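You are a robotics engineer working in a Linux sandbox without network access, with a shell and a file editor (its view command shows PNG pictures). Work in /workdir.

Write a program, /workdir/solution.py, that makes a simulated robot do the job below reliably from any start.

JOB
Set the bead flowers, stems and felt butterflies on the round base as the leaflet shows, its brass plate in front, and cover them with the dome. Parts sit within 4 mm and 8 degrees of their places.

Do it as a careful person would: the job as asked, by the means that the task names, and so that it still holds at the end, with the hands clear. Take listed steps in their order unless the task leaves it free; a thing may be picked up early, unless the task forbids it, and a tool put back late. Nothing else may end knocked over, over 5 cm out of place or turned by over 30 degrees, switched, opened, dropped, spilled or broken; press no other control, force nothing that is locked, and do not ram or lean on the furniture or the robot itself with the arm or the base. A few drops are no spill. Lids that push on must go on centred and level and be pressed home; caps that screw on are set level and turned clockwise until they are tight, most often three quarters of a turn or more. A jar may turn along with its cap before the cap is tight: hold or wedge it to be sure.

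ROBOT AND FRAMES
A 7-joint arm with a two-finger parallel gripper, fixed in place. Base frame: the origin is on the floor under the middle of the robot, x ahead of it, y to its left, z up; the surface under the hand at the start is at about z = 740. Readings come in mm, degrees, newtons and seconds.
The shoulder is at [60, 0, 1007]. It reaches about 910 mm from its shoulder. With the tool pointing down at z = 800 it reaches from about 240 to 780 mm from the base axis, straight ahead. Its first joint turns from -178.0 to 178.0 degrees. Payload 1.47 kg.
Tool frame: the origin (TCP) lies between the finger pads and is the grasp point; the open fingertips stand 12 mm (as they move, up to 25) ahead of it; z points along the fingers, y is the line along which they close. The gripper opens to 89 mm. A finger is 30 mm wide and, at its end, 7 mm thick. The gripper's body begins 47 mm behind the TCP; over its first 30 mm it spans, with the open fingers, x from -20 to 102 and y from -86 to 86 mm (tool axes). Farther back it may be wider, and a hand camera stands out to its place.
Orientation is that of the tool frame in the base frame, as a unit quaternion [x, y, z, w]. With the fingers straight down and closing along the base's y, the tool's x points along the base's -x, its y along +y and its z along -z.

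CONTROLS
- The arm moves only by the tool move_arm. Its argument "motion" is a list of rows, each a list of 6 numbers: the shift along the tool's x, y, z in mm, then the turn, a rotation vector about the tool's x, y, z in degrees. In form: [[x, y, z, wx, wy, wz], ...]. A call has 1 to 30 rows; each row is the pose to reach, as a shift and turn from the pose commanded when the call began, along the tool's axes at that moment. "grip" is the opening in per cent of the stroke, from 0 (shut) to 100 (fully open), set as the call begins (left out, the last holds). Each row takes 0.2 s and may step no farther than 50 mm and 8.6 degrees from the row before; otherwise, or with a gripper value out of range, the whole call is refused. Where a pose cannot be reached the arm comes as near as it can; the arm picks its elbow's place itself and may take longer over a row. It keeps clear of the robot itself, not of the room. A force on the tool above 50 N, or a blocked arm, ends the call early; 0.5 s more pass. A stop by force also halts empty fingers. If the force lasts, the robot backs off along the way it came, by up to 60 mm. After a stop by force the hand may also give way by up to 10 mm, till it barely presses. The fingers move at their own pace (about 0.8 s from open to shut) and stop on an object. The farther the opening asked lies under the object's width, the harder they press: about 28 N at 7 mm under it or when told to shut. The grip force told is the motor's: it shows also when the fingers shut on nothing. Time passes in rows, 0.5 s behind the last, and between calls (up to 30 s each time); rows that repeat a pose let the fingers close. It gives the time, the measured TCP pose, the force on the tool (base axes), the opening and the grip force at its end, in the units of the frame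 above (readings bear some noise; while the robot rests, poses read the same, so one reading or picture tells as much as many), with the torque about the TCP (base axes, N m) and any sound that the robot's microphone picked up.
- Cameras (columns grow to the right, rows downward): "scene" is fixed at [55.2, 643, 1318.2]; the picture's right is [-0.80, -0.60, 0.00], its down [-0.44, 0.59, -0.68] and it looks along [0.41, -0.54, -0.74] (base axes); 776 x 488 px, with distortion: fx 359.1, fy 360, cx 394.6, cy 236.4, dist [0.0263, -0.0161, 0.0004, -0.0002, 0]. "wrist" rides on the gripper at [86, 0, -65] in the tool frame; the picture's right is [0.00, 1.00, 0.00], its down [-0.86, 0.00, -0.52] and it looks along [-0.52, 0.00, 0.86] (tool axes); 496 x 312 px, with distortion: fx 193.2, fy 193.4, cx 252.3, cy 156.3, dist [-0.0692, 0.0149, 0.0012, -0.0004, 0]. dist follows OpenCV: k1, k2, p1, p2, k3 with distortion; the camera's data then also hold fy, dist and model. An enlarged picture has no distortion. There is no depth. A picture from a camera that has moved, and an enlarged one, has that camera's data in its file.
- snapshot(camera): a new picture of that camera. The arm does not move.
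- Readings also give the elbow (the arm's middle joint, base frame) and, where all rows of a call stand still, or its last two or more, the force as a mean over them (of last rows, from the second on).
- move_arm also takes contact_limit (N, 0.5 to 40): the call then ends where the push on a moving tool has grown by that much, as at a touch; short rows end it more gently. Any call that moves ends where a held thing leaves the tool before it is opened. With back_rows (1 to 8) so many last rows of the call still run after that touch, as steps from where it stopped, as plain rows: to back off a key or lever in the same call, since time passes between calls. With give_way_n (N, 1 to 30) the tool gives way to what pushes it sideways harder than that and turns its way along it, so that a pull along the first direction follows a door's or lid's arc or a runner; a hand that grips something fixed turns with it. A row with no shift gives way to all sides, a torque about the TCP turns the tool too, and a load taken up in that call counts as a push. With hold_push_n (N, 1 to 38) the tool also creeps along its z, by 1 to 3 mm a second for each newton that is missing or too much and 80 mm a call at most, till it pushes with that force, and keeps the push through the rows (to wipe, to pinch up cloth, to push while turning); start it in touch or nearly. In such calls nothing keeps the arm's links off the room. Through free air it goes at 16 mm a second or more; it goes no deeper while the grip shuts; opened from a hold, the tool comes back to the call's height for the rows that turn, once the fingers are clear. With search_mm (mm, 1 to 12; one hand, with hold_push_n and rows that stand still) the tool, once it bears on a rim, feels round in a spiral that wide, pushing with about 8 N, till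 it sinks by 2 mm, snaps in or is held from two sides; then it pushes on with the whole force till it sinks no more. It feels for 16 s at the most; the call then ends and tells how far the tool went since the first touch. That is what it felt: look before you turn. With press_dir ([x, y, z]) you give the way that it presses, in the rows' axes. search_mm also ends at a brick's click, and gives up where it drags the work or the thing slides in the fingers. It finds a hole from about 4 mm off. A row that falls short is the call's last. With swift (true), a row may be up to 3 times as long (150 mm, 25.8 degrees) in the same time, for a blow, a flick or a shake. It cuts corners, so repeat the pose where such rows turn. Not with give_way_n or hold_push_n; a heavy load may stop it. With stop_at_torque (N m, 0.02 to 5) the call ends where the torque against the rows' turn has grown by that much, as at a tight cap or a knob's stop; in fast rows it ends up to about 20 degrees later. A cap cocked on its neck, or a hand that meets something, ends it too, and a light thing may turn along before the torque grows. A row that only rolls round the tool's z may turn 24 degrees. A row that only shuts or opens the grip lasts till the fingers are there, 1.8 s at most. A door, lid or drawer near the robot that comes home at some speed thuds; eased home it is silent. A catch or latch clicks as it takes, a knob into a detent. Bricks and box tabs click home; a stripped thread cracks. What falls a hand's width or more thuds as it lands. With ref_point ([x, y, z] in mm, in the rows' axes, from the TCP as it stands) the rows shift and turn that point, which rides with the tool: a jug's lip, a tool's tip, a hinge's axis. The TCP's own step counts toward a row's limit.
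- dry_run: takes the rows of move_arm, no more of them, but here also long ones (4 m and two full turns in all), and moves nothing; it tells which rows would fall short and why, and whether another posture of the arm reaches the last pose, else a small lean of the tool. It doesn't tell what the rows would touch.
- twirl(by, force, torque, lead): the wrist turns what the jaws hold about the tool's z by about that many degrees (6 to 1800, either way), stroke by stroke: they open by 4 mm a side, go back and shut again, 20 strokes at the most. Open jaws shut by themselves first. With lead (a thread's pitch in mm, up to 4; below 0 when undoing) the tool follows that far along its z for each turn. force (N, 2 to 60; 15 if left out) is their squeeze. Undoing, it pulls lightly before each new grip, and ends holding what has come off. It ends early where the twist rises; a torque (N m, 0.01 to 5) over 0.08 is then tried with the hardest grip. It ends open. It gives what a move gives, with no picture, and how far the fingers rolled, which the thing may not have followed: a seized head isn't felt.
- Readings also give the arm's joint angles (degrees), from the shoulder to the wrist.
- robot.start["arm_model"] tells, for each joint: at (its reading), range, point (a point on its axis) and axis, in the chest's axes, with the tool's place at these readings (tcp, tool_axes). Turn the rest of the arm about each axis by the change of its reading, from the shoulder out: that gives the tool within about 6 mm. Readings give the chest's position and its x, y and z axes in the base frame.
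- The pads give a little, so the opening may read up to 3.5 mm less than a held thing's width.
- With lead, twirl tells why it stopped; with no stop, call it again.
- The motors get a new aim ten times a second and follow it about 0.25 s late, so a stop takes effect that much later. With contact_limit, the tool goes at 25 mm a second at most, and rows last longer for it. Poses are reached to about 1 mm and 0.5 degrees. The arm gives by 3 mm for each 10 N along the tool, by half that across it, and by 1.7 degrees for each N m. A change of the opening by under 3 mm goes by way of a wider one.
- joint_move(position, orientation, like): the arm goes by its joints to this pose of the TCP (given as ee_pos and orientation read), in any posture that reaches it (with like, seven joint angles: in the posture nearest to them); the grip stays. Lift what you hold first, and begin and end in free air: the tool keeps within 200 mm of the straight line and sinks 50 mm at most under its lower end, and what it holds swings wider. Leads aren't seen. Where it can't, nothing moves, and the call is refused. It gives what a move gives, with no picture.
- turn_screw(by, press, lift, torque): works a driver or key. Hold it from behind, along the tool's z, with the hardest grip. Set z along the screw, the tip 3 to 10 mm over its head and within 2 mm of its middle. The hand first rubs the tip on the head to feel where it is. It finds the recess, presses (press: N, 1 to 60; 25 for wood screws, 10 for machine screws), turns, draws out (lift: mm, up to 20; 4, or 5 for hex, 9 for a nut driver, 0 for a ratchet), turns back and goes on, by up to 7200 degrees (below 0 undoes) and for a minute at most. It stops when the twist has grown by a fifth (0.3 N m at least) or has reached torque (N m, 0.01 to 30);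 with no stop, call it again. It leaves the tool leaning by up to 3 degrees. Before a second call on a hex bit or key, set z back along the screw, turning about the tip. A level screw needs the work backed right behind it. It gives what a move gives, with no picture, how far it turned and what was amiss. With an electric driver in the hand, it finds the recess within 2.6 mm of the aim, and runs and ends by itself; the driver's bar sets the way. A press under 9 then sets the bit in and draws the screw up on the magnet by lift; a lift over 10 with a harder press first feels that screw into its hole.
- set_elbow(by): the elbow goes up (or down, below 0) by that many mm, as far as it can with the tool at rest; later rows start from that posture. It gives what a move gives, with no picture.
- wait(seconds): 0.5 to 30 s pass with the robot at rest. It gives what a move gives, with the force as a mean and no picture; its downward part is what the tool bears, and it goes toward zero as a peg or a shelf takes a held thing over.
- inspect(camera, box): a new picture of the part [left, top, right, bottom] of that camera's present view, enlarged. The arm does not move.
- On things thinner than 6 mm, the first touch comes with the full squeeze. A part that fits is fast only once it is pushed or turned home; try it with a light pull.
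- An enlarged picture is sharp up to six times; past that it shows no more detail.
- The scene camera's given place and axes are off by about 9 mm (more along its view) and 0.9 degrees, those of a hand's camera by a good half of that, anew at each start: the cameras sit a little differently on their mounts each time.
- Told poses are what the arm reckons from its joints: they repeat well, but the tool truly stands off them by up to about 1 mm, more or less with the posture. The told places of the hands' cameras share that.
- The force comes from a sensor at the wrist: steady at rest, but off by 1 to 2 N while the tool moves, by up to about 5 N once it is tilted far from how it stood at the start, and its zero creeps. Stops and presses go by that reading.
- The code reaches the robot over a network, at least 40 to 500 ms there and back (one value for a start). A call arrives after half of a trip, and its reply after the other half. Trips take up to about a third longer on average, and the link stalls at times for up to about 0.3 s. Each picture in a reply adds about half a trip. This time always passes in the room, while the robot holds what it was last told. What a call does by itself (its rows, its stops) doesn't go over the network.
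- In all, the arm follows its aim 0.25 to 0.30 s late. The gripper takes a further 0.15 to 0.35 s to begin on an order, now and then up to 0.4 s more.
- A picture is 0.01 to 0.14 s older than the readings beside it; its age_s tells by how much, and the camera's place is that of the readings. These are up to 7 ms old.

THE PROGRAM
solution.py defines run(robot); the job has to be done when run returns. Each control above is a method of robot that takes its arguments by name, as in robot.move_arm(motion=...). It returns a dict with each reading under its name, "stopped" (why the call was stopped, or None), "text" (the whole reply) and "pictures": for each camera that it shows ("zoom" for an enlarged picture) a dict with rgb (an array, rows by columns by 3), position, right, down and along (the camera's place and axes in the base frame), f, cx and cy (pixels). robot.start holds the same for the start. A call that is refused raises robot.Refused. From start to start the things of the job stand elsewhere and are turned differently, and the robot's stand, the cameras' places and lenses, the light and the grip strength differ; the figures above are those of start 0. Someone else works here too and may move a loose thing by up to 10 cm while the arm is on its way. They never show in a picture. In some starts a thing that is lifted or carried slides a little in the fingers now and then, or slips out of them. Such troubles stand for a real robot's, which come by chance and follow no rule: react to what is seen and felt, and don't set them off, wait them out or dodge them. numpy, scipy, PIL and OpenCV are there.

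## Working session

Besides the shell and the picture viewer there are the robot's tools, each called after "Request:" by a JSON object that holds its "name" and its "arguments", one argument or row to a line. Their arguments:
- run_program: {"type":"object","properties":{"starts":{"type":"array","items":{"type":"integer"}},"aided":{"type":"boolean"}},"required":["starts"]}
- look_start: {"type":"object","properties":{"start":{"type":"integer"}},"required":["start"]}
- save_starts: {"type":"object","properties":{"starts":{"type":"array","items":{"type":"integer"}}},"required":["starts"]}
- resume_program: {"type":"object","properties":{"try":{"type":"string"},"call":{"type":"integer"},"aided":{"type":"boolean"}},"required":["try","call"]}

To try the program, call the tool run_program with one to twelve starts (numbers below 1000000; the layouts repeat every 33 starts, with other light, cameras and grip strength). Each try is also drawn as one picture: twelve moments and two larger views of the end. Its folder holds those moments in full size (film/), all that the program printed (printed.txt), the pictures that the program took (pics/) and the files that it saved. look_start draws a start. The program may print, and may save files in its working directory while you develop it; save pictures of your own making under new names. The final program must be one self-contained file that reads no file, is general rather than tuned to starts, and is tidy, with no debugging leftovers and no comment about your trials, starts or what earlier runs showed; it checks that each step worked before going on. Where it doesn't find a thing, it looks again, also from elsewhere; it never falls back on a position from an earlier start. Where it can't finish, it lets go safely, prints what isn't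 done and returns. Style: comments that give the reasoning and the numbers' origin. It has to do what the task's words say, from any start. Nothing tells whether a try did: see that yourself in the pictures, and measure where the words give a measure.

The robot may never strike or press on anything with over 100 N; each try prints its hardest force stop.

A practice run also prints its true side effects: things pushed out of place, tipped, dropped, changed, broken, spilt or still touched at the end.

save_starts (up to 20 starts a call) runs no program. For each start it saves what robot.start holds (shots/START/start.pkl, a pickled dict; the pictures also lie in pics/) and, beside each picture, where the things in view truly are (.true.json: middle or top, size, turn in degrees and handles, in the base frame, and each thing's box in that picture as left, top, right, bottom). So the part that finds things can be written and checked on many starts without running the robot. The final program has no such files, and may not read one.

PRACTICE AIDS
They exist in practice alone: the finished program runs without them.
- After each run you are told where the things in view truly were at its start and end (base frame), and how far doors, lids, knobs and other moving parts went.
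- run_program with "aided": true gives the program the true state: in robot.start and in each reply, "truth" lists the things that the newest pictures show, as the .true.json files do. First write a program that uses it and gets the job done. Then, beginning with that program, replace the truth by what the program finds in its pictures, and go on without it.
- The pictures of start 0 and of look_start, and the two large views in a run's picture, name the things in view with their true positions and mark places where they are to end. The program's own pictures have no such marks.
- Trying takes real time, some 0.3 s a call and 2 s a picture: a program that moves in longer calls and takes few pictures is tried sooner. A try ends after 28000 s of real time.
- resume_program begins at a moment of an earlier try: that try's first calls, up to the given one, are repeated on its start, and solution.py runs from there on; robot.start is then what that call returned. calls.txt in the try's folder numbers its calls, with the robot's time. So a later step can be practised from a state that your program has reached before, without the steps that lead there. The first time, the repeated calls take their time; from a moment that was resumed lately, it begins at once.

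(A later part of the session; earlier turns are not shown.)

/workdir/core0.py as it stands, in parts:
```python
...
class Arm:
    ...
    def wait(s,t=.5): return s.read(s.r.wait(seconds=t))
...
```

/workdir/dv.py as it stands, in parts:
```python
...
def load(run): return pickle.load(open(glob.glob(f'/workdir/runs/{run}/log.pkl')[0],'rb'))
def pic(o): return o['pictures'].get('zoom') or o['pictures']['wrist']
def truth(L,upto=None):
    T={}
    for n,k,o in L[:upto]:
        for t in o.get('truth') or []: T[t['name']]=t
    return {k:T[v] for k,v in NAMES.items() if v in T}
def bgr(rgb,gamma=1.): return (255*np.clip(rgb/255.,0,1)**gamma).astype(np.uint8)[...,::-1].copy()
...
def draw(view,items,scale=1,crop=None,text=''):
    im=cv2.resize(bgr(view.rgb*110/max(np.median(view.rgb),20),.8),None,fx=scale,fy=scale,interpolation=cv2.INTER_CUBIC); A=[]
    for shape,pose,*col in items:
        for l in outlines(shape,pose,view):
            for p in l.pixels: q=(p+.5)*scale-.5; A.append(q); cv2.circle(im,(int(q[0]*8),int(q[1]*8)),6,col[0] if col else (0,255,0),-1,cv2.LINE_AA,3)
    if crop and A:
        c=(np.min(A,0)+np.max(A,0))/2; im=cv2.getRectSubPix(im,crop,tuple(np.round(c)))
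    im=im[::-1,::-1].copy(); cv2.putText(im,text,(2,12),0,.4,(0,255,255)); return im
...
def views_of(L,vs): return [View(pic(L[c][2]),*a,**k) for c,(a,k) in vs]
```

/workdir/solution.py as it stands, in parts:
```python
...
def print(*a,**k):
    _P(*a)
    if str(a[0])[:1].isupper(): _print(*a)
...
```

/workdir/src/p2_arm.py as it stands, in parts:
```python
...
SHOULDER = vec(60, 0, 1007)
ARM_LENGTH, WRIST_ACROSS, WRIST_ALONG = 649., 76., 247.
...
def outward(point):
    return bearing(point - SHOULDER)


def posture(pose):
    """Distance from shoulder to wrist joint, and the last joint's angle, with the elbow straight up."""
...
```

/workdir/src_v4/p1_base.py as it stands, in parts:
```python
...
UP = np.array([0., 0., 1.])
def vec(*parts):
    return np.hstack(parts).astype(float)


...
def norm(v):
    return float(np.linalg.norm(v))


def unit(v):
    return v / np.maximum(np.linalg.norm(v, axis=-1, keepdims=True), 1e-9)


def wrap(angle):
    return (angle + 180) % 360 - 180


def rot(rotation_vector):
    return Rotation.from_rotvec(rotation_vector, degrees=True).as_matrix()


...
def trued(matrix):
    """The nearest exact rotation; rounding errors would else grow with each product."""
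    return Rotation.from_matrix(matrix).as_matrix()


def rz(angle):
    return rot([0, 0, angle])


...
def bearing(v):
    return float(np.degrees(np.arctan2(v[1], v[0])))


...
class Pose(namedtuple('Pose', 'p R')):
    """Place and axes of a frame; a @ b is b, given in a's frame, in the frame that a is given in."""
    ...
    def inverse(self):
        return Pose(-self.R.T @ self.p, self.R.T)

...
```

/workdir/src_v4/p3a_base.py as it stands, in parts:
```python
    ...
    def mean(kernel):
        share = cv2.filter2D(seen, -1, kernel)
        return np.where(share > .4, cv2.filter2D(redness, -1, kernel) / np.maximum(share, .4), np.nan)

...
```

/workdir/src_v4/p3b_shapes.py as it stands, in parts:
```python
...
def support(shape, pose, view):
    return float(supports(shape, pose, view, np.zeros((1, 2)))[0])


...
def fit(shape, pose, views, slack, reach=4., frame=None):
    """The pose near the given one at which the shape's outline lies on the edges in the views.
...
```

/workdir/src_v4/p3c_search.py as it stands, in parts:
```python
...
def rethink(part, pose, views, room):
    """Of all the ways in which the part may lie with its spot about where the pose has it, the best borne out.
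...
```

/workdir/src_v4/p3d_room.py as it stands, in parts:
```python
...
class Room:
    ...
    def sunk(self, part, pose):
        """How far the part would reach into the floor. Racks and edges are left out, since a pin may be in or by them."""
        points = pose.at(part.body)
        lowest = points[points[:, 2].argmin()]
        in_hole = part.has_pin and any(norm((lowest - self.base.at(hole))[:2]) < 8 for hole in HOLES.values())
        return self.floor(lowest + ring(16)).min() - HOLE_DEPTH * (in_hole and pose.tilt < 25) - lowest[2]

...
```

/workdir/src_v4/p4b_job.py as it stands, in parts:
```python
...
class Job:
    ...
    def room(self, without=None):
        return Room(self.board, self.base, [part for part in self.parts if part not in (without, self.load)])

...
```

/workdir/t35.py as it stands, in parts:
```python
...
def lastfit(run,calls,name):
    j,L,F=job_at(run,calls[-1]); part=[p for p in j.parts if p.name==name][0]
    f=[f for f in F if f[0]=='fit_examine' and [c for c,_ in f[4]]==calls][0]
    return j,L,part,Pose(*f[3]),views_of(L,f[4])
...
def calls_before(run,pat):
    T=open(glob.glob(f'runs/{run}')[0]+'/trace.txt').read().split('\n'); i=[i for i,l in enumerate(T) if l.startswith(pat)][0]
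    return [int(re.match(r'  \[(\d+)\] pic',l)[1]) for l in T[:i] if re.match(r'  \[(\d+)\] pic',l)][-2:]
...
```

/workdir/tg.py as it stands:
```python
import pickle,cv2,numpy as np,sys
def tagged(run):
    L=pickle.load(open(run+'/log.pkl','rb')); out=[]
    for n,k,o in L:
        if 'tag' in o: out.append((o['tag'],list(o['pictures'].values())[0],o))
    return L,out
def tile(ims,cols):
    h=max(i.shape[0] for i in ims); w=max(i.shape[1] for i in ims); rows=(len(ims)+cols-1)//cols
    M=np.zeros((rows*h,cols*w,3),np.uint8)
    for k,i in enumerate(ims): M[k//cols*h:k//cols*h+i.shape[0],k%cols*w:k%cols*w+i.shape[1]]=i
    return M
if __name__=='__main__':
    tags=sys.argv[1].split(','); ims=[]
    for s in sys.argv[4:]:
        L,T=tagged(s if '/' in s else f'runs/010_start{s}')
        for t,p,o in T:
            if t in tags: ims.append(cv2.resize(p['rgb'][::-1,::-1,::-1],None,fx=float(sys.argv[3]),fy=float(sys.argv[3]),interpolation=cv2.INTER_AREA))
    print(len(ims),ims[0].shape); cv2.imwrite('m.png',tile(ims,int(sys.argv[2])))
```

```bash
cd /workdir && for s in 72 74 76; do echo "--- $s"; grep -v "\] pic" runs/021_start$s/trace.txt | grep -B22 -A6 -m1 "fell short" | grep -v TEXT | sed -E 's/ F=\[[^]]*\]//; s/ t=[0-9.]+//' | cut -c1-130; done
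```

```text
--- 72
stem the short stem 0.77 [-0.63  0.61 -0.09]
  [547] move 2 p=[430.6, 346.4, 868.8] w=61.1 j=[141, -36, -97, 132, -66, 36, -136] 
held the orange butterfly 0.8 moved [0.17 0.05 0.03] rot [-0. -0.  0.]
stem the short stem 0.89 [-0.65  0.59 -0.1 ]
  [549] move 4 p=[432.0, 346.7, 859.5] w=61.1 j=[143, -36, -99, 132, -68, 35, -135] 
  [550] move 8 p=[431.0, 346.5, 852.2] w=61.1 j=[144, -36, -101, 132, -69, 34, -134] contact_limit=3 
enter the orange butterfly 0 5.0 [-0.1  0.4 -0.6]
  [551] move 5 p=[432.6, 345.0, 846.0] w=61.1 j=[145, -37, -103, 132, -70, 34, -133] contact_limit=6 
seat the orange butterfly [0.  0.  0.5] [-0.3  0.6 -0.3]
  [552] move 1 p=[432.4, 345.4, 846.0] w=64.7 j=[145, -37, -103, 132, -70, 34, -133] grip=72.7 
  [553] move 1 p=[432.4, 345.4, 846.0] w=71.6 j=[145, -37, -103, 132, -70, 34, -133] grip=80.1 
  [554] move 6 p=[432.8, 345.6, 871.1] w=71.6 j=[141, -36, -96, 132, -66, 37, -136] 
  [555] move 2 p=[432.4, 345.4, 898.1] w=71.6 j=[137, -36, -90, 131, -62, 40, -139] 
  [556] move 14 p=[451.0, 332.8, 897.8] w=77.5 j=[158, -33, -107, 111, -36, 63, -100] grip=87.3 
  [557] move 2 p=[450.8, 333.9, 886.4] w=77.5 j=[158, -34, -109, 112, -37, 62, -99] 
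  [559] move 13 p=[426.8, 315.1, 885.7] w=77.5 j=[158, -19, -113, 121, -22, 54, -33] grip=87.3 
examine the orange butterfly [0.84 0.83] [426.  340.3 803.4] 0.3 -45.4
base 0.85 0.89 [-0.5  0.1  0. ] 0.6
check the orange butterfly 0.3 [-0.3  0.2 -1.1] [-0.2  0.2 -0.2]
== set_part the blue butterfly after call 561
  [562] move 11 p=[255.9, 455.1, 886.7] w=77.5 j=[175, -51, -92, 115, -54, 73, 2] grip=87.3 
  [563] wait 0 p=[255.9, 455.1, 886.7] w=77.5 j=[175, -51, -93, 115, -54, 72, 1] seconds=0.5 
Trouble: a move ended early (it fell short)
== recover  after call 563
  [564] move 1 p=[255.8, 455.1, 886.7] w=83.5 j=[175, -51, -93, 115, -54, 72, 1] grip=94.0 
  [565] move 7 p=[256.2, 454.9, 927.1] w=83.5 j=[174, -48, -88, 112, -50, 77, 0] 
== set_part the blue butterfly after call 565
  [566] move 6 p=[249.9, 459.4, 913.8] w=77.5 j=[175, -49, -90, 113, -51, 75, 5] grip=87.3 
  [567] wait 0 p=[250.0, 459.4, 913.9] w=77.5 j=[175, -49, -90, 113, -51, 75, 5] seconds=0.5 
--- 74
  [70] move 15 p=[323.1, 310.8, 884.3] w=31.0 j=[37, 13, 3, 115, 17, 78, 28] 
  [71] move 5 p=[324.0, 310.7, 806.0] w=31.0 j=[37, 21, 4, 119, 18, 66, 25] 
  [72] move 16 p=[324.0, 311.1, 779.8] w=31.0 j=[37, 24, 4, 119, 18, 63, 24] contact_limit=2 stopped in row 16: the force on the t
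  [73] move 1 p=[324.0, 311.1, 779.8] w=34.6 j=[37, 24, 4, 119, 18, 63, 24] grip=38.9 
  [74] move 1 p=[324.1, 311.1, 779.8] w=41.0 j=[37, 24, 4, 119, 18, 63, 24] grip=46.2 
  [75] move 6 p=[323.9, 310.9, 804.8] w=41.0 j=[37, 21, 4, 119, 18, 66, 25] 
  [76] move 2 p=[323.2, 310.9, 821.5] w=41.0 j=[37, 19, 4, 118, 17, 68, 26] 
  [77] move 10 p=[284.0, 296.4, 821.6] w=46.4 j=[44, -4, 9, 148, 1, 35, 22] grip=52.7 
  [79] move 22 p=[330.9, 303.1, 820.8] w=46.4 j=[41, 3, 7, 141, 0, 37, -117] grip=52.7 
examine the red flower [0.84 0.97] [330.4 311.6 751. ] 56.1 -81.1
plan the red flower 4.5
grip the red flower 30.8 yaw -172 lean -36 own 20 [ 0.  -0.  19.9]
  [81] move 16 p=[314.9, 305.0, 816.2] w=46.4 j=[41, -3, 9, 153, 36, 18, -70] grip=52.7 
  [82] move 16 p=[300.1, 306.8, 810.8] w=46.4 j=[65, 18, 19, 144, 98, -41, -31] grip=52.7 
  [83] move 9 p=[300.7, 307.1, 779.6] w=46.4 j=[66, 24, 17, 146, 89, -41, -20] contact_limit=4 
beside the red flower 0.91 [ 0.39 -0.1   0.12] 54.2
  [85] move 2 p=[301.1, 306.8, 779.9] w=46.4 j=[65, 23, 17, 145, 90, -39, -23] contact_limit=4 
  [86] move 1 p=[301.0, 307.0, 779.9] w=29.9 j=[65, 23, 17, 145, 90, -39, -23] grip=0.0 
  [87] move 7 p=[300.8, 307.0, 802.2] w=29.9 j=[64, 19, 19, 144, 97, -39, -31] 
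  [88] move 2 p=[300.7, 307.0, 825.9] w=29.9 j=[62, 15, 20, 142, 105, -39, -41] 
  [89] move 22 p=[343.3, 449.8, 844.5] w=29.9 j=[44, 75, 65, 40, 119, -95, -176] 
  [90] wait 0 p=[343.9, 449.4, 845.0] w=29.9 j=[43, 75, 65, 41, 119, -95, -176] seconds=0.5 
Trouble: a move ended early (it fell short)
== recover  after call 90
  [91] move 1 p=[343.9, 449.4, 845.0] w=29.9 j=[43, 75, 65, 41, 119, -95, -176] grip=0.0 
  [92] move 7 p=[342.6, 447.5, 860.6] w=29.9 j=[42, 72, 65, 43, 120, -95, -174] 
  [93] wait 0 p=[342.6, 447.5, 860.5] w=29.9 j=[42, 73, 65, 43, 120, -95, -174] seconds=0.5 
Trouble in getting clear: the arm refused a move: it found no way there; nothing moved
== recover  after call 93
--- 76
== set_part the short stem after call 582
  [583] move 12 p=[99.8, 424.5, 963.3] w=28.9 j=[119, -9, -32, 126, -6, 62, 44] grip=33.1 
  [584] move 6 p=[99.8, 423.4, 839.3] w=28.9 j=[116, 4, -31, 136, 3, 41, 37] 
unseen the short stem 0.1
  [586] move 9 p=[99.4, 423.6, 1050.5] w=28.9 j=[116, -12, -28, 114, -6, 76, 44] 
  [587] move 11 p=[381.7, 416.5, 1050.0] w=2.0 j=[95, 14, -49, 92, 10, 80, 0] grip=2.3 
candidate the short stem [201.1 417.6 757.1] 90
  [594] move 9 p=[188.7, 375.2, 1049.9] w=28.9 j=[111, -20, -34, 120, -12, 77, -8] grip=33.1 
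  [595] move 9 p=[189.4, 374.5, 842.4] w=28.9 j=[111, -3, -40, 142, -3, 40, -16] 
  [597] move 2 p=[189.5, 375.1, 869.4] w=28.9 j=[110, -7, -38, 141, -7, 45, -14] 
  [598] move 16 p=[232.3, 397.9, 868.2] w=28.9 j=[103, 16, -46, 119, 26, 69, 28] grip=33.1 
examine the short stem [0.89 0.89] [199.5 417.4 753.1] 82.5 -17.2
plan the short stem inf
grip the short stem 13.4 yaw 73 lean 6 own -77 [-6.  0. 20.]
  [600] move 22 p=[187.0, 378.2, 802.3] w=28.9 j=[110, 2, -38, 149, 4, 24, 175] grip=33.1 
  [601] move 7 p=[187.6, 378.0, 777.6] w=28.9 j=[108, 8, -35, 149, 13, 20, 168] contact_limit=4 
beside the short stem 0.77 [-0.09 -0.11 -0.16] 82.5
  [603] move 1 p=[187.6, 377.9, 777.7] w=14.0 j=[108, 7, -35, 149, 13, 20, 168] grip=0.0 
  [604] move 7 p=[187.7, 377.8, 799.7] w=14.0 j=[109, 2, -37, 149, 5, 24, 174] 
put down the short stem [240. 342. 755.] 87 2.0
  [605] move 5 p=[187.7, 378.6, 860.0] w=14.0 j=[175, 28, -104, 144, 42, 45, 147] 
  [606] wait 0 p=[187.9, 378.7, 859.6] w=14.0 j=[175, 28, -104, 144, 42, 45, 147] seconds=0.5 
Trouble: a move ended early (it fell short)
== recover  after call 606
  [607] move 1 p=[187.8, 378.7, 859.7] w=14.0 j=[175, 28, -104, 144, 42, 45, 147] grip=0.0 
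  [608] move 7 p=[187.8, 378.2, 860.9] w=14.0 j=[175, 29, -104, 143, 42, 46, 147] 
  [609] wait 0 p=[187.8, 378.2, 860.8] w=14.0 j=[175, 28, -104, 143, 42, 46, 147] seconds=0.5 
Trouble in getting clear: the arm refused a move: it found no way there; nothing moved
== recover  after call 609
```

```bash
cd /workdir && cp solution.py solution_dev_backup.py && rm -f drops.txt && cat src/p1_base.py src/p2_arm.py > solution.py && cat >> solution.py <<'E'

def fk(am,j):
    R=np.eye(3); t=np.zeros(3)
    for a,pt,at,jj in zip(am['axis'],am['point'],am['at'],j):
        a=R@unit(vec(a)); pt=R@vec(pt)+t; Q=rot(a*(jj-at)); R=Q@R; t=Q@(t-pt)+pt
    return Pose(R@vec(am['tcp'])+t+vec(0,0,1007),trued(R@np.array(am['tool_axes']).T))
def run(robot):
    import pickle
    am=pickle.load(open('/workdir/arm.pkl','rb'))[1]
    def show(tag,r): print(tag,r['time'],r['ee_pos'],[round(x) for x in r['joint angles']],r['elbow'],r['stopped'], r['gripper_width']); return r
    r=show('start',robot.wait(seconds=.5))
    print('fk',fk(am,r['joint angles']).p.round(), (fk(am,r['joint angles']).R-Rotation.from_quat(r['orientation']).as_matrix()).round(2).tolist())
    def jm(tag,pose,like=None):
        k=dict(like=[float(x) for x in like]) if like is not None else {}
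        try: return show(tag,robot.joint_move(position=pose.p.tolist(),orientation=Rotation.from_matrix(pose.R).as_quat().tolist(),**k))
        except robot.Refused as e: print(tag,'REFUSED',e)
    j0=vec(r['joint angles']); p=vec(r['ee_pos'])
    home=vec(outward(p),0,0,100,0,80,0)
    print('home',fk(am,home).p.round())
    for s in (1,.75,.5,.25,.1):
        j=j0+s*(home-j0); print('  fk',s,fk(am,j).p.round())
    r=show('elbow',robot.set_elbow(by=300))
    j0=vec(r['joint angles'])
    for s in (1,.5,.25):
        j=j0+s*(home-j0)
        if jm(f'part {s}',fk(am,j),j): break
    r=jm('home',fk(am,home),home)
E
ls runs/021_start74/calls.txt && sed -n 88,93p runs/021_start74/calls.txt | cut -c1-150
```

```text
runs/021_start74/calls.txt
88 221.0 s move_arm
89 225.2 s move_arm
90 226.5 s wait
91 227.5 s move_arm
92 229.1 s move_arm
93 230.3 s wait
```

Request:
{"name": "resume_program", "arguments": {
  "try": "021_start74",
  "call": 93
}}

```text
start 74: the program ran to its end; ended at 235 s after 6 calls; force stops 0; side effects: dome flower red is still touched; picture: runs/022_start74/film.png
truly, at the start (base frame, mm): round walnut base middle [387.0, 437.0, 765.0], turned -146.0 degrees; red bead flower middle [463.0, 195.0, 765.0], turned -45.0 degrees; yellow bead flower middle [509.0, 149.0, 765.0], turned -45.0 degrees; pink bead flower middle [417.0, 240.0, 765.0], turned -45.0 degrees; short brass stem middle [166.0, 491.0, 776.0], turned -45.0 degrees; orange felt butterfly middle [247.0, 693.0, 781.0], turned -45.0 degrees; medium brass stem middle [127.0, 530.0, 788.0], turned -45.0 degrees; blue felt butterfly middle [216.0, 576.0, 781.0], turned -45.0 degrees; long brass stem middle [205.0, 453.0, 800.0], turned -45.0 degrees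; purple felt butterfly middle [329.0, 612.0, 781.0], turned -45.0 degrees; clear display dome middle [587.0, 283.0, 831.0], turned -45.0 degrees; grey bead board middle [378.0, 414.0, 757.0], turned -45.0 degrees
truly, at the end (base frame, mm): round walnut base middle [387.0, 437.0, 765.0], turned -146.0 degrees; red bead flower middle [493.0, 632.0, 991.0], turned 137.0 degrees; yellow bead flower middle [509.0, 149.0, 765.0], turned -45.0 degrees; pink bead flower middle [417.0, 240.0, 765.0], turned -45.0 degrees; short brass stem middle [166.0, 491.0, 776.0], turned -45.0 degrees; orange felt butterfly middle [247.0, 693.0, 781.0], turned -45.0 degrees; medium brass stem middle [127.0, 530.0, 788.0], turned -45.0 degrees; blue felt butterfly middle [216.0, 576.0, 781.0], turned -45.0 degrees; long brass stem middle [205.0, 453.0, 800.0], turned -45.0 degrees; purple felt butterfly middle [329.0, 612.0, 781.0], turned -45.0 degrees; clear display dome middle [587.0, 283.0, 831.0], turned -45.0 degrees; dome display leaflet middle [545.0, 646.0, 873.0], turned -43.0 degrees; grey bead board middle [378.0, 414.0, 757.0], turned -45.0 degrees
start 231.5 [342.6, 447.3, 860.6] [42, 73, 65, 43, 120, -95, -174] [240.1, 228.0, 1074.0] None 29.9
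fk [342. 447. 860.] [[-0.0, 0.0, -0.0], [0.0, 0.0, -0.0], [-0.0, -0.0, 0.0]]
home [ 316.  405. 1070.]
  fk 1 [ 316.  405. 1070.]
  fk 0.75 [ 281.  675. 1143.]
  fk 0.5 [ 387.  737. 1182.]
  fk 0.25 [ 475.  618. 1002.]
  fk 0.1 [411. 512. 887.]
elbow 232.6 [342.6, 447.4, 860.6] [42, 73, 65, 43, 120, -95, -174] [240.1, 228.0, 1074.0] None 29.9
part 1 REFUSED it found no way there; nothing moved
part 0.5 REFUSED it found no way there; nothing moved
part 0.25 235.1 [475.0, 617.6, 1002.3] [45, 55, 51, 58, 88, -52, -131] [213.1, 212.0, 1148.0] None 29.9
home REFUSED it found no way there; nothing moved
```

```bash
cd /workdir && ls shots | tr '\n' ' ' && python - <<'E'
from dv import *
ims=[]
for s in (0,5,11,17):
    S=pickle.load(open(f'shots/{s}/start.pkl','rb'))
    a=bgr(S['pictures']['scene']['rgb']); b=bgr(S['pictures']['wrist']['rgb'])
    a=cv2.resize(a,(496,312)); ims+= [a,b]
cv2.imwrite('m.png',tile(ims,4))
E
```

```text
0 1 10 11 12 13 14 15 16 17 18 19 2 20 21 22 3 4 5 6 7 8 9 
```

View /workdir/m.png

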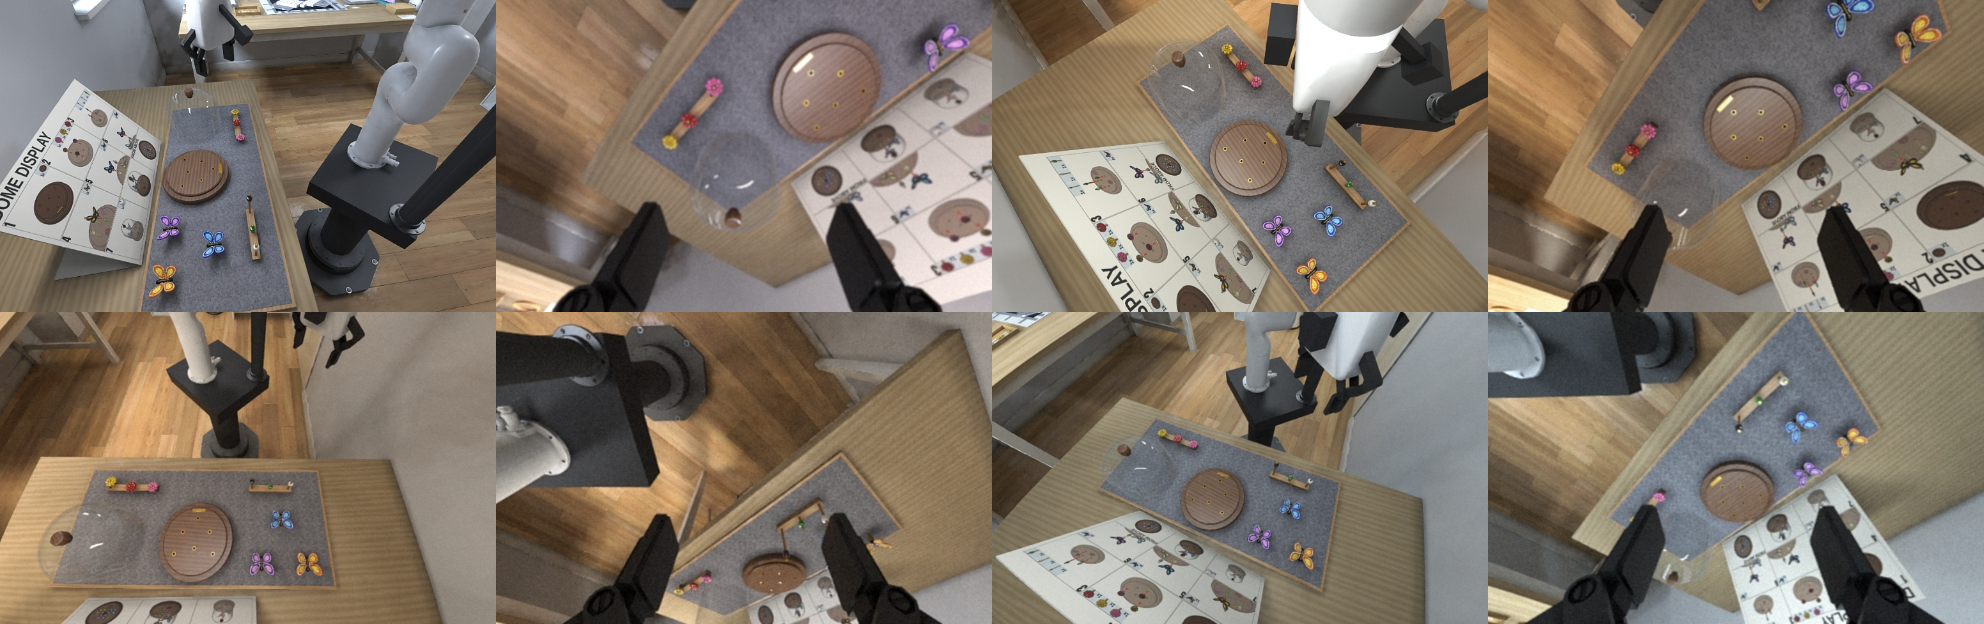

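```bash
cd /workdir && python - <<'E'
from dv import *
import json
for s in range(23):
    T={}
    for f in glob.glob(f'shots/{s}/pics/*.true.json'):
        d=json.load(open(f)); d=d if isinstance(d,list) else d.get('things',d)
        for t in d: T[t['name']]=t
    if 'dome display leaflet' not in T or 'grey bead board' not in T: print(s,list(T)); continue
    b,l,ba=T['grey bead board'],T['dome display leaflet'],T['round walnut base']
    B=Pose(vec(b['centre'][:2],750),rz(b['yaw']))
    print(s,b['centre'],b['yaw'],'leaf',B.inverse().at(vec(l['centre'])).round(),l['yaw']-b['yaw'],l['size'],'base r',round(norm(vec(ba['centre'][:2]))),B.inverse().at(vec(ba['centre'])).round()[:2],ba['yaw']-b['yaw'])
ims=[]
for d in sorted(glob.glob('runs/020*'))[:8]:
    F=pickle.load(open(d+'/fits.pkl','rb')); L=pickle.load(open(d+'/log.pkl','rb'))
    f=[f for f in F if f[0]=='find_board'][0]; v=views_of(L,f[4])[0]; ims.append(bgr(v.rgb)); pickle.dump((pic(L[f[4][0][0]][2]),f[4][0][1],f[3],L[0][2].get('truth')),open('/tmp/fb_'+d[-2:]+'.pkl','wb'))
cv2.imwrite('m.png',tile(ims,4))
E
```

```text
0 [414.0, 378.0, 757.0] -45.0 leaf [-30. 274. 123.] 1.0 [420.0, 193.0, 265.0] base r 611 [-1. 50.] 0.0
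1 ['round walnut base', 'red bead flower', 'yellow bead flower', 'pink bead flower', 'short brass stem', 'orange felt butterfly', 'medium brass stem', 'blue felt butterfly', 'long brass stem', 'purple felt butterfly', 'clear display dome']
2 ['round walnut base', 'red bead flower', 'yellow bead flower', 'pink bead flower', 'short brass stem', 'orange felt butterfly', 'medium brass stem', 'blue felt butterfly', 'long brass stem', 'purple felt butterfly', 'clear display dome']
3 ['round walnut base', 'red bead flower', 'yellow bead flower', 'pink bead flower', 'short brass stem', 'orange felt butterfly', 'medium brass stem', 'blue felt butterfly', 'long brass stem', 'purple felt butterfly', 'clear display dome', 'grey bead board']
4 ['round walnut base', 'red bead flower', 'yellow bead flower', 'pink bead flower', 'short brass stem', 'orange felt butterfly', 'medium brass stem', 'blue felt butterfly', 'long brass stem', 'purple felt butterfly', 'clear display dome']
5 [378.0, 343.0, 757.0] -45.0 leaf [-37. 283. 123.] 3.0 [420.0, 193.0, 265.0] base r 561 [ 1. 50.] 0.0
6 ['round walnut base', 'red bead flower', 'yellow bead flower', 'pink bead flower', 'short brass stem', 'orange felt butterfly', 'medium brass stem', 'blue felt butterfly', 'long brass stem', 'purple felt butterfly', 'clear display dome', 'grey bead board']
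7 ['round walnut base', 'red bead flower', 'yellow bead flower', 'pink bead flower', 'short brass stem', 'orange felt butterfly', 'medium brass stem', 'blue felt butterfly', 'long brass stem', 'purple felt butterfly', 'clear display dome', 'grey bead board']
8 [378.0, 414.0, 757.0] -45.0 leaf [-46. 282. 123.] 2.0 [420.0, 193.0, 265.0] base r 584 [-10.  23.] -101.0
9 ['round walnut base', 'red bead flower', 'yellow bead flower', 'pink bead flower', 'short brass stem', 'orange felt butterfly', 'medium brass stem', 'blue felt butterfly', 'long brass stem', 'purple felt butterfly', 'clear display dome']
10 ['round walnut base', 'red bead flower', 'yellow bead flower', 'pink bead flower', 'short brass stem', 'orange felt butterfly', 'medium brass stem', 'blue felt butterfly', 'long brass stem', 'purple felt butterfly', 'clear display dome', 'grey bead board']
11 ['round walnut base', 'red bead flower', 'yellow bead flower', 'pink bead flower', 'short brass stem', 'orange felt butterfly', 'medium brass stem', 'blue felt butterfly', 'long brass stem', 'purple felt butterfly', 'clear display dome']
12 ['round walnut base', 'red bead flower', 'yellow bead flower', 'pink bead flower', 'short brass stem', 'orange felt butterfly', 'medium brass stem', 'blue felt butterfly', 'long brass stem', 'purple felt butterfly', 'clear display dome', 'grey bead board']
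13 ['round walnut base', 'red bead flower', 'yellow bead flower', 'pink bead flower', 'short brass stem', 'orange felt butterfly', 'medium brass stem', 'blue felt butterfly', 'long brass stem', 'purple felt butterfly', 'clear display dome', 'grey bead board']
14 ['round walnut base', 'red bead flower', 'yellow bead flower', 'pink bead flower', 'short brass stem', 'orange felt butterfly', 'medium brass stem', 'blue felt butterfly', 'long brass stem', 'purple felt butterfly', 'clear display dome', 'grey bead board']
15 ['round walnut base', 'red bead flower', 'yellow bead flower', 'pink bead flower', 'short brass stem', 'orange felt butterfly', 'medium brass stem', 'blue felt butterfly', 'long brass stem', 'purple felt butterfly', 'clear display dome', 'grey bead board']
16 ['round walnut base', 'red bead flower', 'yellow bead flower', 'pink bead flower', 'short brass stem', 'orange felt butterfly', 'medium brass stem', 'blue felt butterfly', 'long brass stem', 'purple felt butterfly', 'clear display dome']
17 ['round walnut base', 'red bead flower', 'yellow bead flower', 'pink bead flower', 'short brass stem', 'orange felt butterfly', 'medium brass stem', 'blue felt butterfly', 'long brass stem', 'purple felt butterfly', 'clear display dome', 'grey bead board']
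18 ['round walnut base', 'red bead flower', 'yellow bead flower', 'pink bead flower', 'short brass stem', 'orange felt butterfly', 'medium brass stem', 'blue felt butterfly', 'long brass stem', 'purple felt butterfly', 'clear display dome']
19 [445.0, 404.0, 757.0] -44.0 leaf [-58. 299. 123.] 1.0 [420.0, 193.0, 265.0] base r 583 [-11. -17.] 5.0
20 ['round walnut base', 'red bead flower', 'yellow bead flower', 'pink bead flower', 'short brass stem', 'orange felt butterfly', 'medium brass stem', 'blue felt butterfly', 'long brass stem', 'purple felt butterfly', 'clear display dome', 'grey bead board']
21 ['round walnut base', 'red bead flower', 'yellow bead flower', 'pink bead flower', 'short brass stem', 'orange felt butterfly', 'medium brass stem', 'blue felt butterfly', 'long brass stem', 'purple felt butterfly', 'clear display dome', 'grey bead board']
22 ['round walnut base', 'red bead flower', 'yellow bead flower', 'pink bead flower', 'short brass stem', 'orange felt butterfly', 'medium brass stem', 'blue felt butterfly', 'long brass stem', 'purple felt butterfly', 'clear display dome', 'grey bead board']
```

View /workdir/m.png

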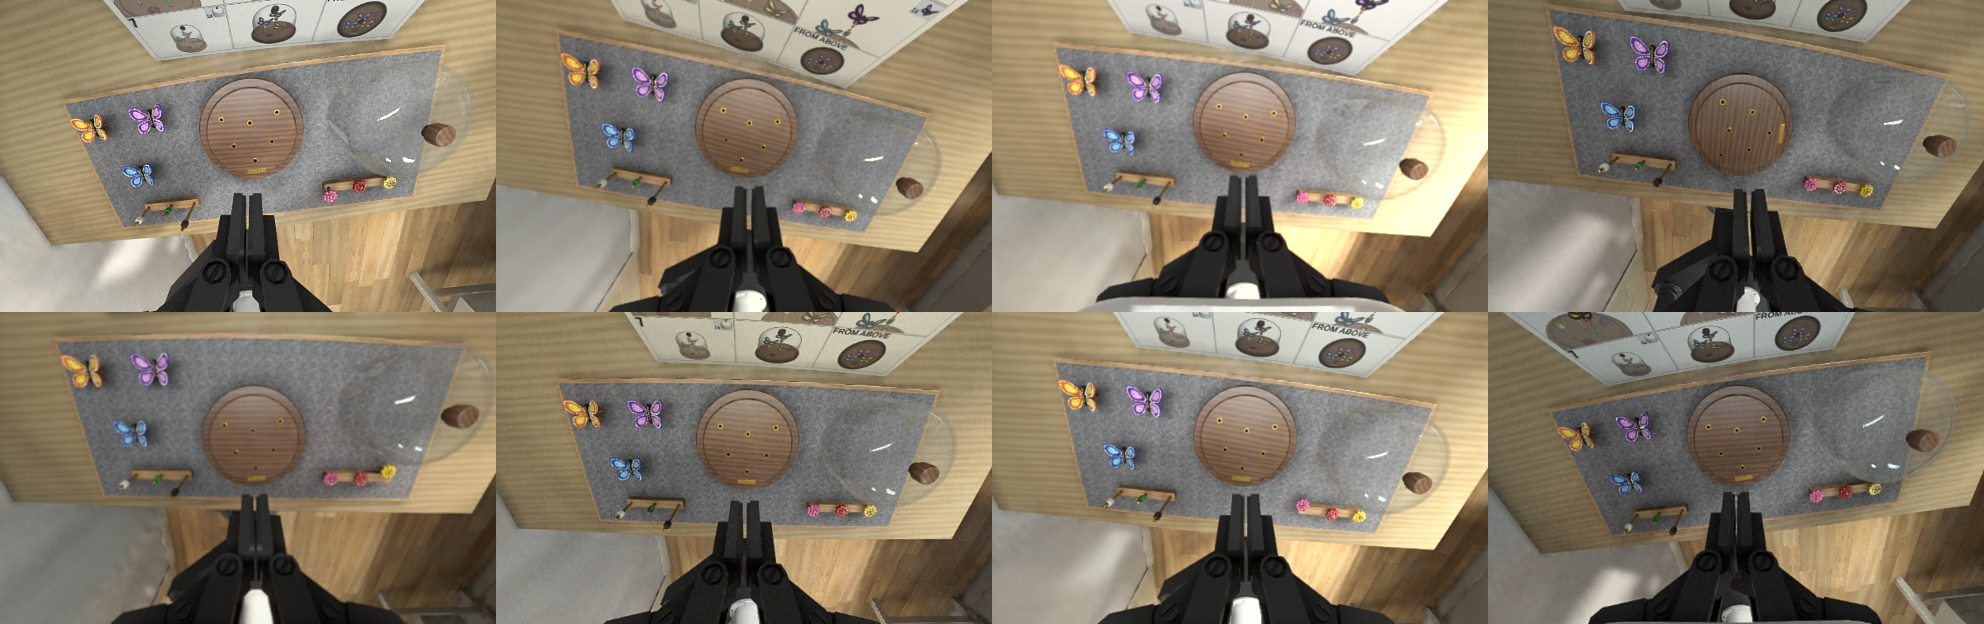

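```bash
cd /workdir && cat > t36.py <<'E'
from t35 import *
calls=calls_before('021_start77','examine the yellow flower [0.94 0.48]'); print(calls)
j,L,part,pose,views=lastfit('021_start77',calls,'yellow'); room=j.room()
print('first',pose.p.round(1),pose.tilt,[part.support(pose,v) for v in views], pose.at(part.spot))
t=truth(L,calls[-1])['yellow']; print(t['centre'],t['tilt'])
tp=Pose(vec(t['centre'][:2],781.5),rot([180,0,0])); tp2=part.fit(tp,views,3,3); print('true',tp2.p,tp2.tilt,[part.support(tp2,v) for v in views],tp2.at(part.spot),room.sunk(part,tp2))
new=rethink(part,pose,views,room); print('new',new.p.round(1),new.tilt,[part.support(new,v) for v in views],room.sunk(part,new))
cv2.imwrite('m.png',tile([draw(v,[(part.shape,q)],1) for q in (pose,new,tp2) for v in views],2))
E
python t36.py
```

```text
[200, 204]
first [537.1 375.6 748.5] 44.315316438844974 [0.838834343276297, 0.5492147416590404] [519.69089665 373.93038185 766.35060091]
[524.0, 374.0, 765.0] 180
true [523.42854275 374.36425962 783.22459642] 177.53230747299276 [0.6508422388324768, 0.5577207185666669] [524.4764665  374.11830186 758.24777996] -0.2229246563366587
new [541.7 376.7 753.5] 62.83310583460379 [0.9398033904454981, 0.47733247138242774] 1.248470020820946
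```

View /workdir/m.png

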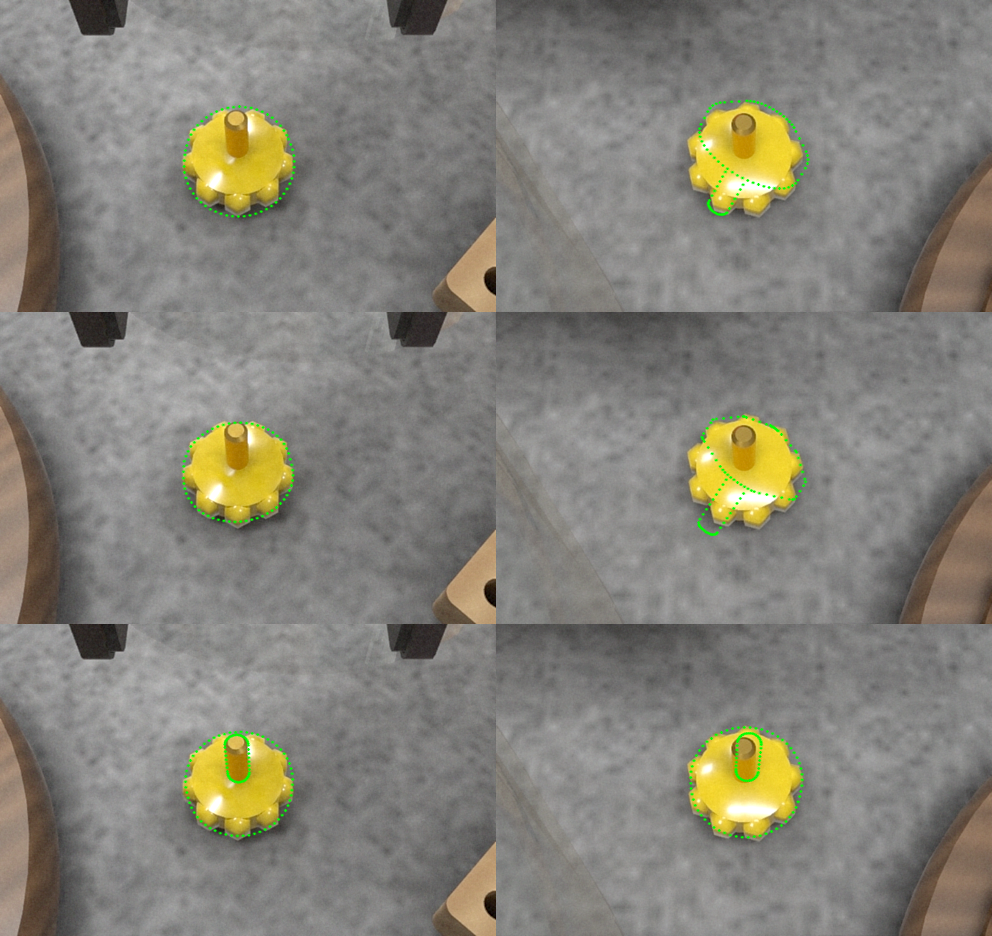

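```bash
cd /workdir && cp -r src src_v5pre && cat > t37.py <<'E'
from dv import *
rows,am=pickle.load(open('arm.pkl','rb'))
UPPER_ARM,FOREARM=297.6,351.2
def post(pose,n=3):
    along = pose.R[:, 2]
    flange = pose.p - WRIST_ALONG * along - SHOULDER
    across = unit(flange * [1, 1, 0])
    for _ in range(n):
        wrist = flange - WRIST_ACROSS * across
        reach, out = norm(wrist), unit(wrist * [1, 1, 0])
        pitch = np.arcsin(wrist[2]/reach) - np.arccos(min((FOREARM**2+reach**2-UPPER_ARM**2)/(2*FOREARM*reach),1)) - np.radians(12.75)
        forearm = np.cos(pitch)*out + np.sin(pitch)*UP
        across = unit(forearm - (forearm@along)*along)
    return norm(flange - WRIST_ACROSS * across), -bearing(across @ pose.R), np.degrees(np.arcsin(along@(np.sin(pitch)*out-np.cos(pitch)*UP))),np.degrees(np.arccos(forearm@along))
X=[]
for p,q,j in rows:
    if j[5]<0: continue
    pose=Pose(vec(p),Rotation.from_quat(q).as_matrix())
    R=np.eye(3); t=np.zeros(3); pts=[]; axs=[]
    for a,pt,at,jj in zip(am['axis'],am['point'],am['at'],j):
        a=R@unit(vec(a)); pt=R@vec(pt)+t; pts.append(pt); axs.append(a); Q=rot(a*(jj-at)); R=Q@R; t=Q@(t-pt)+pt
    w=pts[4]-vec(60,0,0); e=pts[3]-vec(60,0,0)
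    side=unit(np.cross(UP,w)); up=np.cross(unit(w),side); sw=np.degrees(np.arctan2(e@side,e@up))
    a=posture(pose); r=[]
    for n in (2,3,5):
        b=post(pose,n); r+=[b[0]-norm(w),wrap(b[1]-j[6]),b[3]-j[5]]
    X.append((sw,a[0]-norm(w),wrap(a[1]-j[6]),*r,b[2],j[5],j[3],norm(w),j[2]))
X=np.array(X); m=abs(X[:,0])<4; print(len(X),m.sum(),'swivel',np.percentile(abs(X[:,0]),[25,50,75,90,99,100]).round())
for i,n in enumerate('D_old roll_old D2 roll2 j6_2 D3 roll3 j6_3 D5 roll5 j6_5 bend'.split()): print(n,np.percentile(X[m,i+1],[0,1,5,25,50,75,95,99,100]).round())
for lo in range(130,170,5):
    k=(X[:,14]>=lo)&(X[:,14]<lo+5)
    if k.any(): print('j4',lo,X[k,15].mean().round())
print('bend all',np.percentile(X[:,12],[0,.1,1,5,25,50]).round())
E
python t37.py
```

```text
5614 1742 swivel [ 3.  8. 21. 37. 72. 82.]
D_old [-69. -34.  -5.  -0.  -0.   0.   1.   4.  10.]
roll_old [-60. -30. -10.  -2.  -0.   2.   9.  20.  77.]
D2 [-31. -12.  -2.  -0.   0.   0.   0.   1.   2.]
roll2 [-20.  -9.  -4.  -1.  -0.   1.   3.   5.  27.]
j6_2 [-3. -1. -1. -0.  0.  0.  1.  1.  4.]
D3 [-3. -1. -1. -0.  0.  0.  1. 11. 30.]
roll3 [-28.  -5.  -3.  -1.  -0.   1.   3.   5.  25.]
j6_3 [-3. -1. -1. -0.  0.  0.  0.  1.  4.]
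D5 [-3. -1. -1. -0.  0.  0.  1. 14. 49.]
roll5 [-30.  -5.  -3.  -1.  -0.   1.   3.   8.  43.]
j6_5 [-3. -1. -1. -0.  0.  0.  0.  1.  4.]
bend [-7.  1. 17. 37. 47. 58. 77. 85. 90.]
j4 130 376.0
j4 135 355.0
j4 140 333.0
j4 145 305.0
j4 150 283.0
j4 155 267.0
j4 165 215.0
bend all [-21.  -9.   4.  18.  39.  48.]
```

```bash
cd /workdir && python - <<'E'
import pickle,numpy as np
for s in range(0,23,3):
    S=pickle.load(open(f'shots/{s}/start.pkl','rb')); am=S['arm_model']
    print(s,S['chest position'],S['chest axes'][0],am['point'][0],am['range'][0],S['ee_pos'],S['orientation'],[round(x) for x in S['joint angles']])
print([k for k in S])
E
cat ed.py; grep -n "posture(\|ARM_LENGTH\|unfold\|FELL_SHORT\|erect\|LEAFLET\|pushed" src/*.py | cut -c1-170
```

```text
0 [-0.0, 0.0, 1007.0] [1.0, 0.0002, 0.0] [60.0, 0.0, 0.0] [-175.0, 175.0] [450.6, 273.0, 1062.3] [0.0, 1.0, 0.0, 0.0] [34, -1, 1, 102, 0, 79, -145]
3 [0.1, 0.1, 1007.0] [1.0, 0.0002, 0.0] [60.0, 0.0, 0.0] [-175.0, 175.0] [156.4, 488.6, 1034.6] [-0.001, 1.0, 0.0, 0.0] [79, 4, 0, 102, 0, 75, -101]
6 [0.0, -0.0, 1007.2] [1.0, 0.0002, 0.0] [60.0, 0.0, 0.0] [-175.0, 175.0] [120.5, 394.2, 1075.8] [0.0, 1.0, 0.0, 0.0] [81, -16, 0, 115, 0, 80, -99]
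9 [-0.1, 0.0, 1007.0] [1.0, 0.0002, 0.0] [60.0, 0.0, 0.0] [-175.0, 175.0] [86.8, 446.1, 1088.2] [-0.001, 1.0, 0.0, 0.001] [86, -6, 1, 104, 0, 82, -94]
12 [-0.0, -0.1, 1007.0] [1.0, 0.0002, 0.0] [60.0, 0.0, 0.0] [-175.0, 175.0] [418.5, 270.6, 1069.4] [0.0, 1.0, 0.0, 0.0] [37, -6, 0, 107, 0, 79, -143]
15 [-0.0, -0.1, 1006.9] [1.0, 0.0002, 0.0] [60.0, 0.0, 0.0] [-175.0, 175.0] [398.3, 260.5, 1080.6] [-0.002, 1.0, 0.0, 0.0] [38, -10, -1, 109, 0, 81, -142]
18 [0.2, 0.1, 1007.0] [1.0, 0.0002, 0.0] [60.0, 0.0, 0.0] [-175.0, 175.0] [376.9, 110.3, 1095.6] [-0.001, 1.0, 0.0, 0.0] [61, -33, -30, 121, -16, 88, -144]
21 [0.0, -0.0, 1007.0] [1.0, 0.0, 0.0] [60.0, 0.0, 0.0] [-175.0, 175.0] [149.1, 492.3, 1006.9] [0.0, 1.0, 0.0, 0.0] [80, 4, 0, 105, 0, 70, -100]
['stopped', 'text', 'time', 'ee_pos', 'orientation', 'contact_force', 'wrist_torque', 'gripper_width', 'gripper_force', 'joint angles', 'elbow', 'chest position', 'chest axes', 'pictures', 'arm_model']
def sub(f,a,b):
    f='/workdir/src/'+f+'.py'; s=open(f).read(); assert s.count(a)==1,(f,a,s.count(a)); open(f,'w').write(s.replace(a,b))
def between(f,a,z,b):
    f='/workdir/src/'+f+'.py'; s=open(f).read(); assert s.count(a)==1,(f,a,s.count(a)); i=s.index(a); j=s.index(z,i+1); open(f,'w').write(s[:i]+b+s[j:])
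src/p2_arm.py:8:ARM_LENGTH, WRIST_ACROSS, WRIST_ALONG = 649., 76., 247.
src/p2_arm.py:10:FELL_SHORT = 'it fell short'
src/p2_arm.py:17:def posture(pose):
src/p2_arm.py:30:    return 200 < posture(pose)[0] < ARM_LENGTH - 12 and norm(pose.p[:2]) > 250
src/p2_arm.py:40:        pose = pose.shifted(-heading(outward(pose.p)) * max(posture(pose)[0] - (ARM_LENGTH - 13), 0))
src/p2_arm.py:44:def erect(pose):
src/p2_arm.py:95:        now = self.roll + wrap(posture(start)[1] - self.roll)
src/p2_arm.py:97:        then = about + wrap(posture(goal)[1] - about)
src/p2_arm.py:104:        stops = [start, erect(start), erect(goal), goal]
src/p2_arm.py:123:                stopped = None if self.near(poses[-1], 4) else FELL_SHORT
src/p2_arm.py:136:    def unfold(self, goal):
src/p2_arm.py:139:                   like=[outward(goal.p), 15, 0, 95, 0, 80, posture(goal)[1]])
src/p3c_search.py:24:        self.pushed = np.zeros(3)  # the way in which it was last pushed
src/p3d_room.py:54:LEAFLET = np.array([(x, 172 + .55 * z, z) for x in range(-320, 321, 20) for z in range(0, 261, 20)], float)
src/p3d_room.py:64:        self.points = np.concatenate([board.at(LEAFLET), board.at(PEGS)]
src/p3d_room.py:136:        return (12 / min(least, 15) + lacking / 5 + max(abs(posture(tool)[1]) - 150, 0) / 30
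src/p4b_job.py:38:                arm.unfold(overhead(guess - 30 * heading(outward(guess)), outward(guess) - 45, -10))
src/p4b_job.py:45:                arm.unfold(overhead(SHOULDER + 450 * heading(azimuth), azimuth - 45))
src/p4b_job.py:206:        return abs(posture(tool)[1] - self.arm.roll) / 400
src/p4b_job.py:509:        for shift in [shift for shift in self.pushes(part, room) if part.kind != 'dome' and unit(shift) @ part.pushed > -.5]:
src/p4b_job.py:514:            part.pushed = np.zeros(3)
src/p4b_job.py:516:        part.pushed = unit(shift)
src/p4b_job.py:780:        price = max(room.price(row, opening, 30) + 9 * (abs(posture(row)[1]) > 168) for row in rows)
src/p4b_job.py:836:        if arm.go(drawn_in(arm.pose.shifted(rise * UP)), speed=40) == FELL_SHORT:
src/p4b_job.py:837:            arm.unfold(overhead(arm.pose.p, outward(arm.pose.p) + 180))
```

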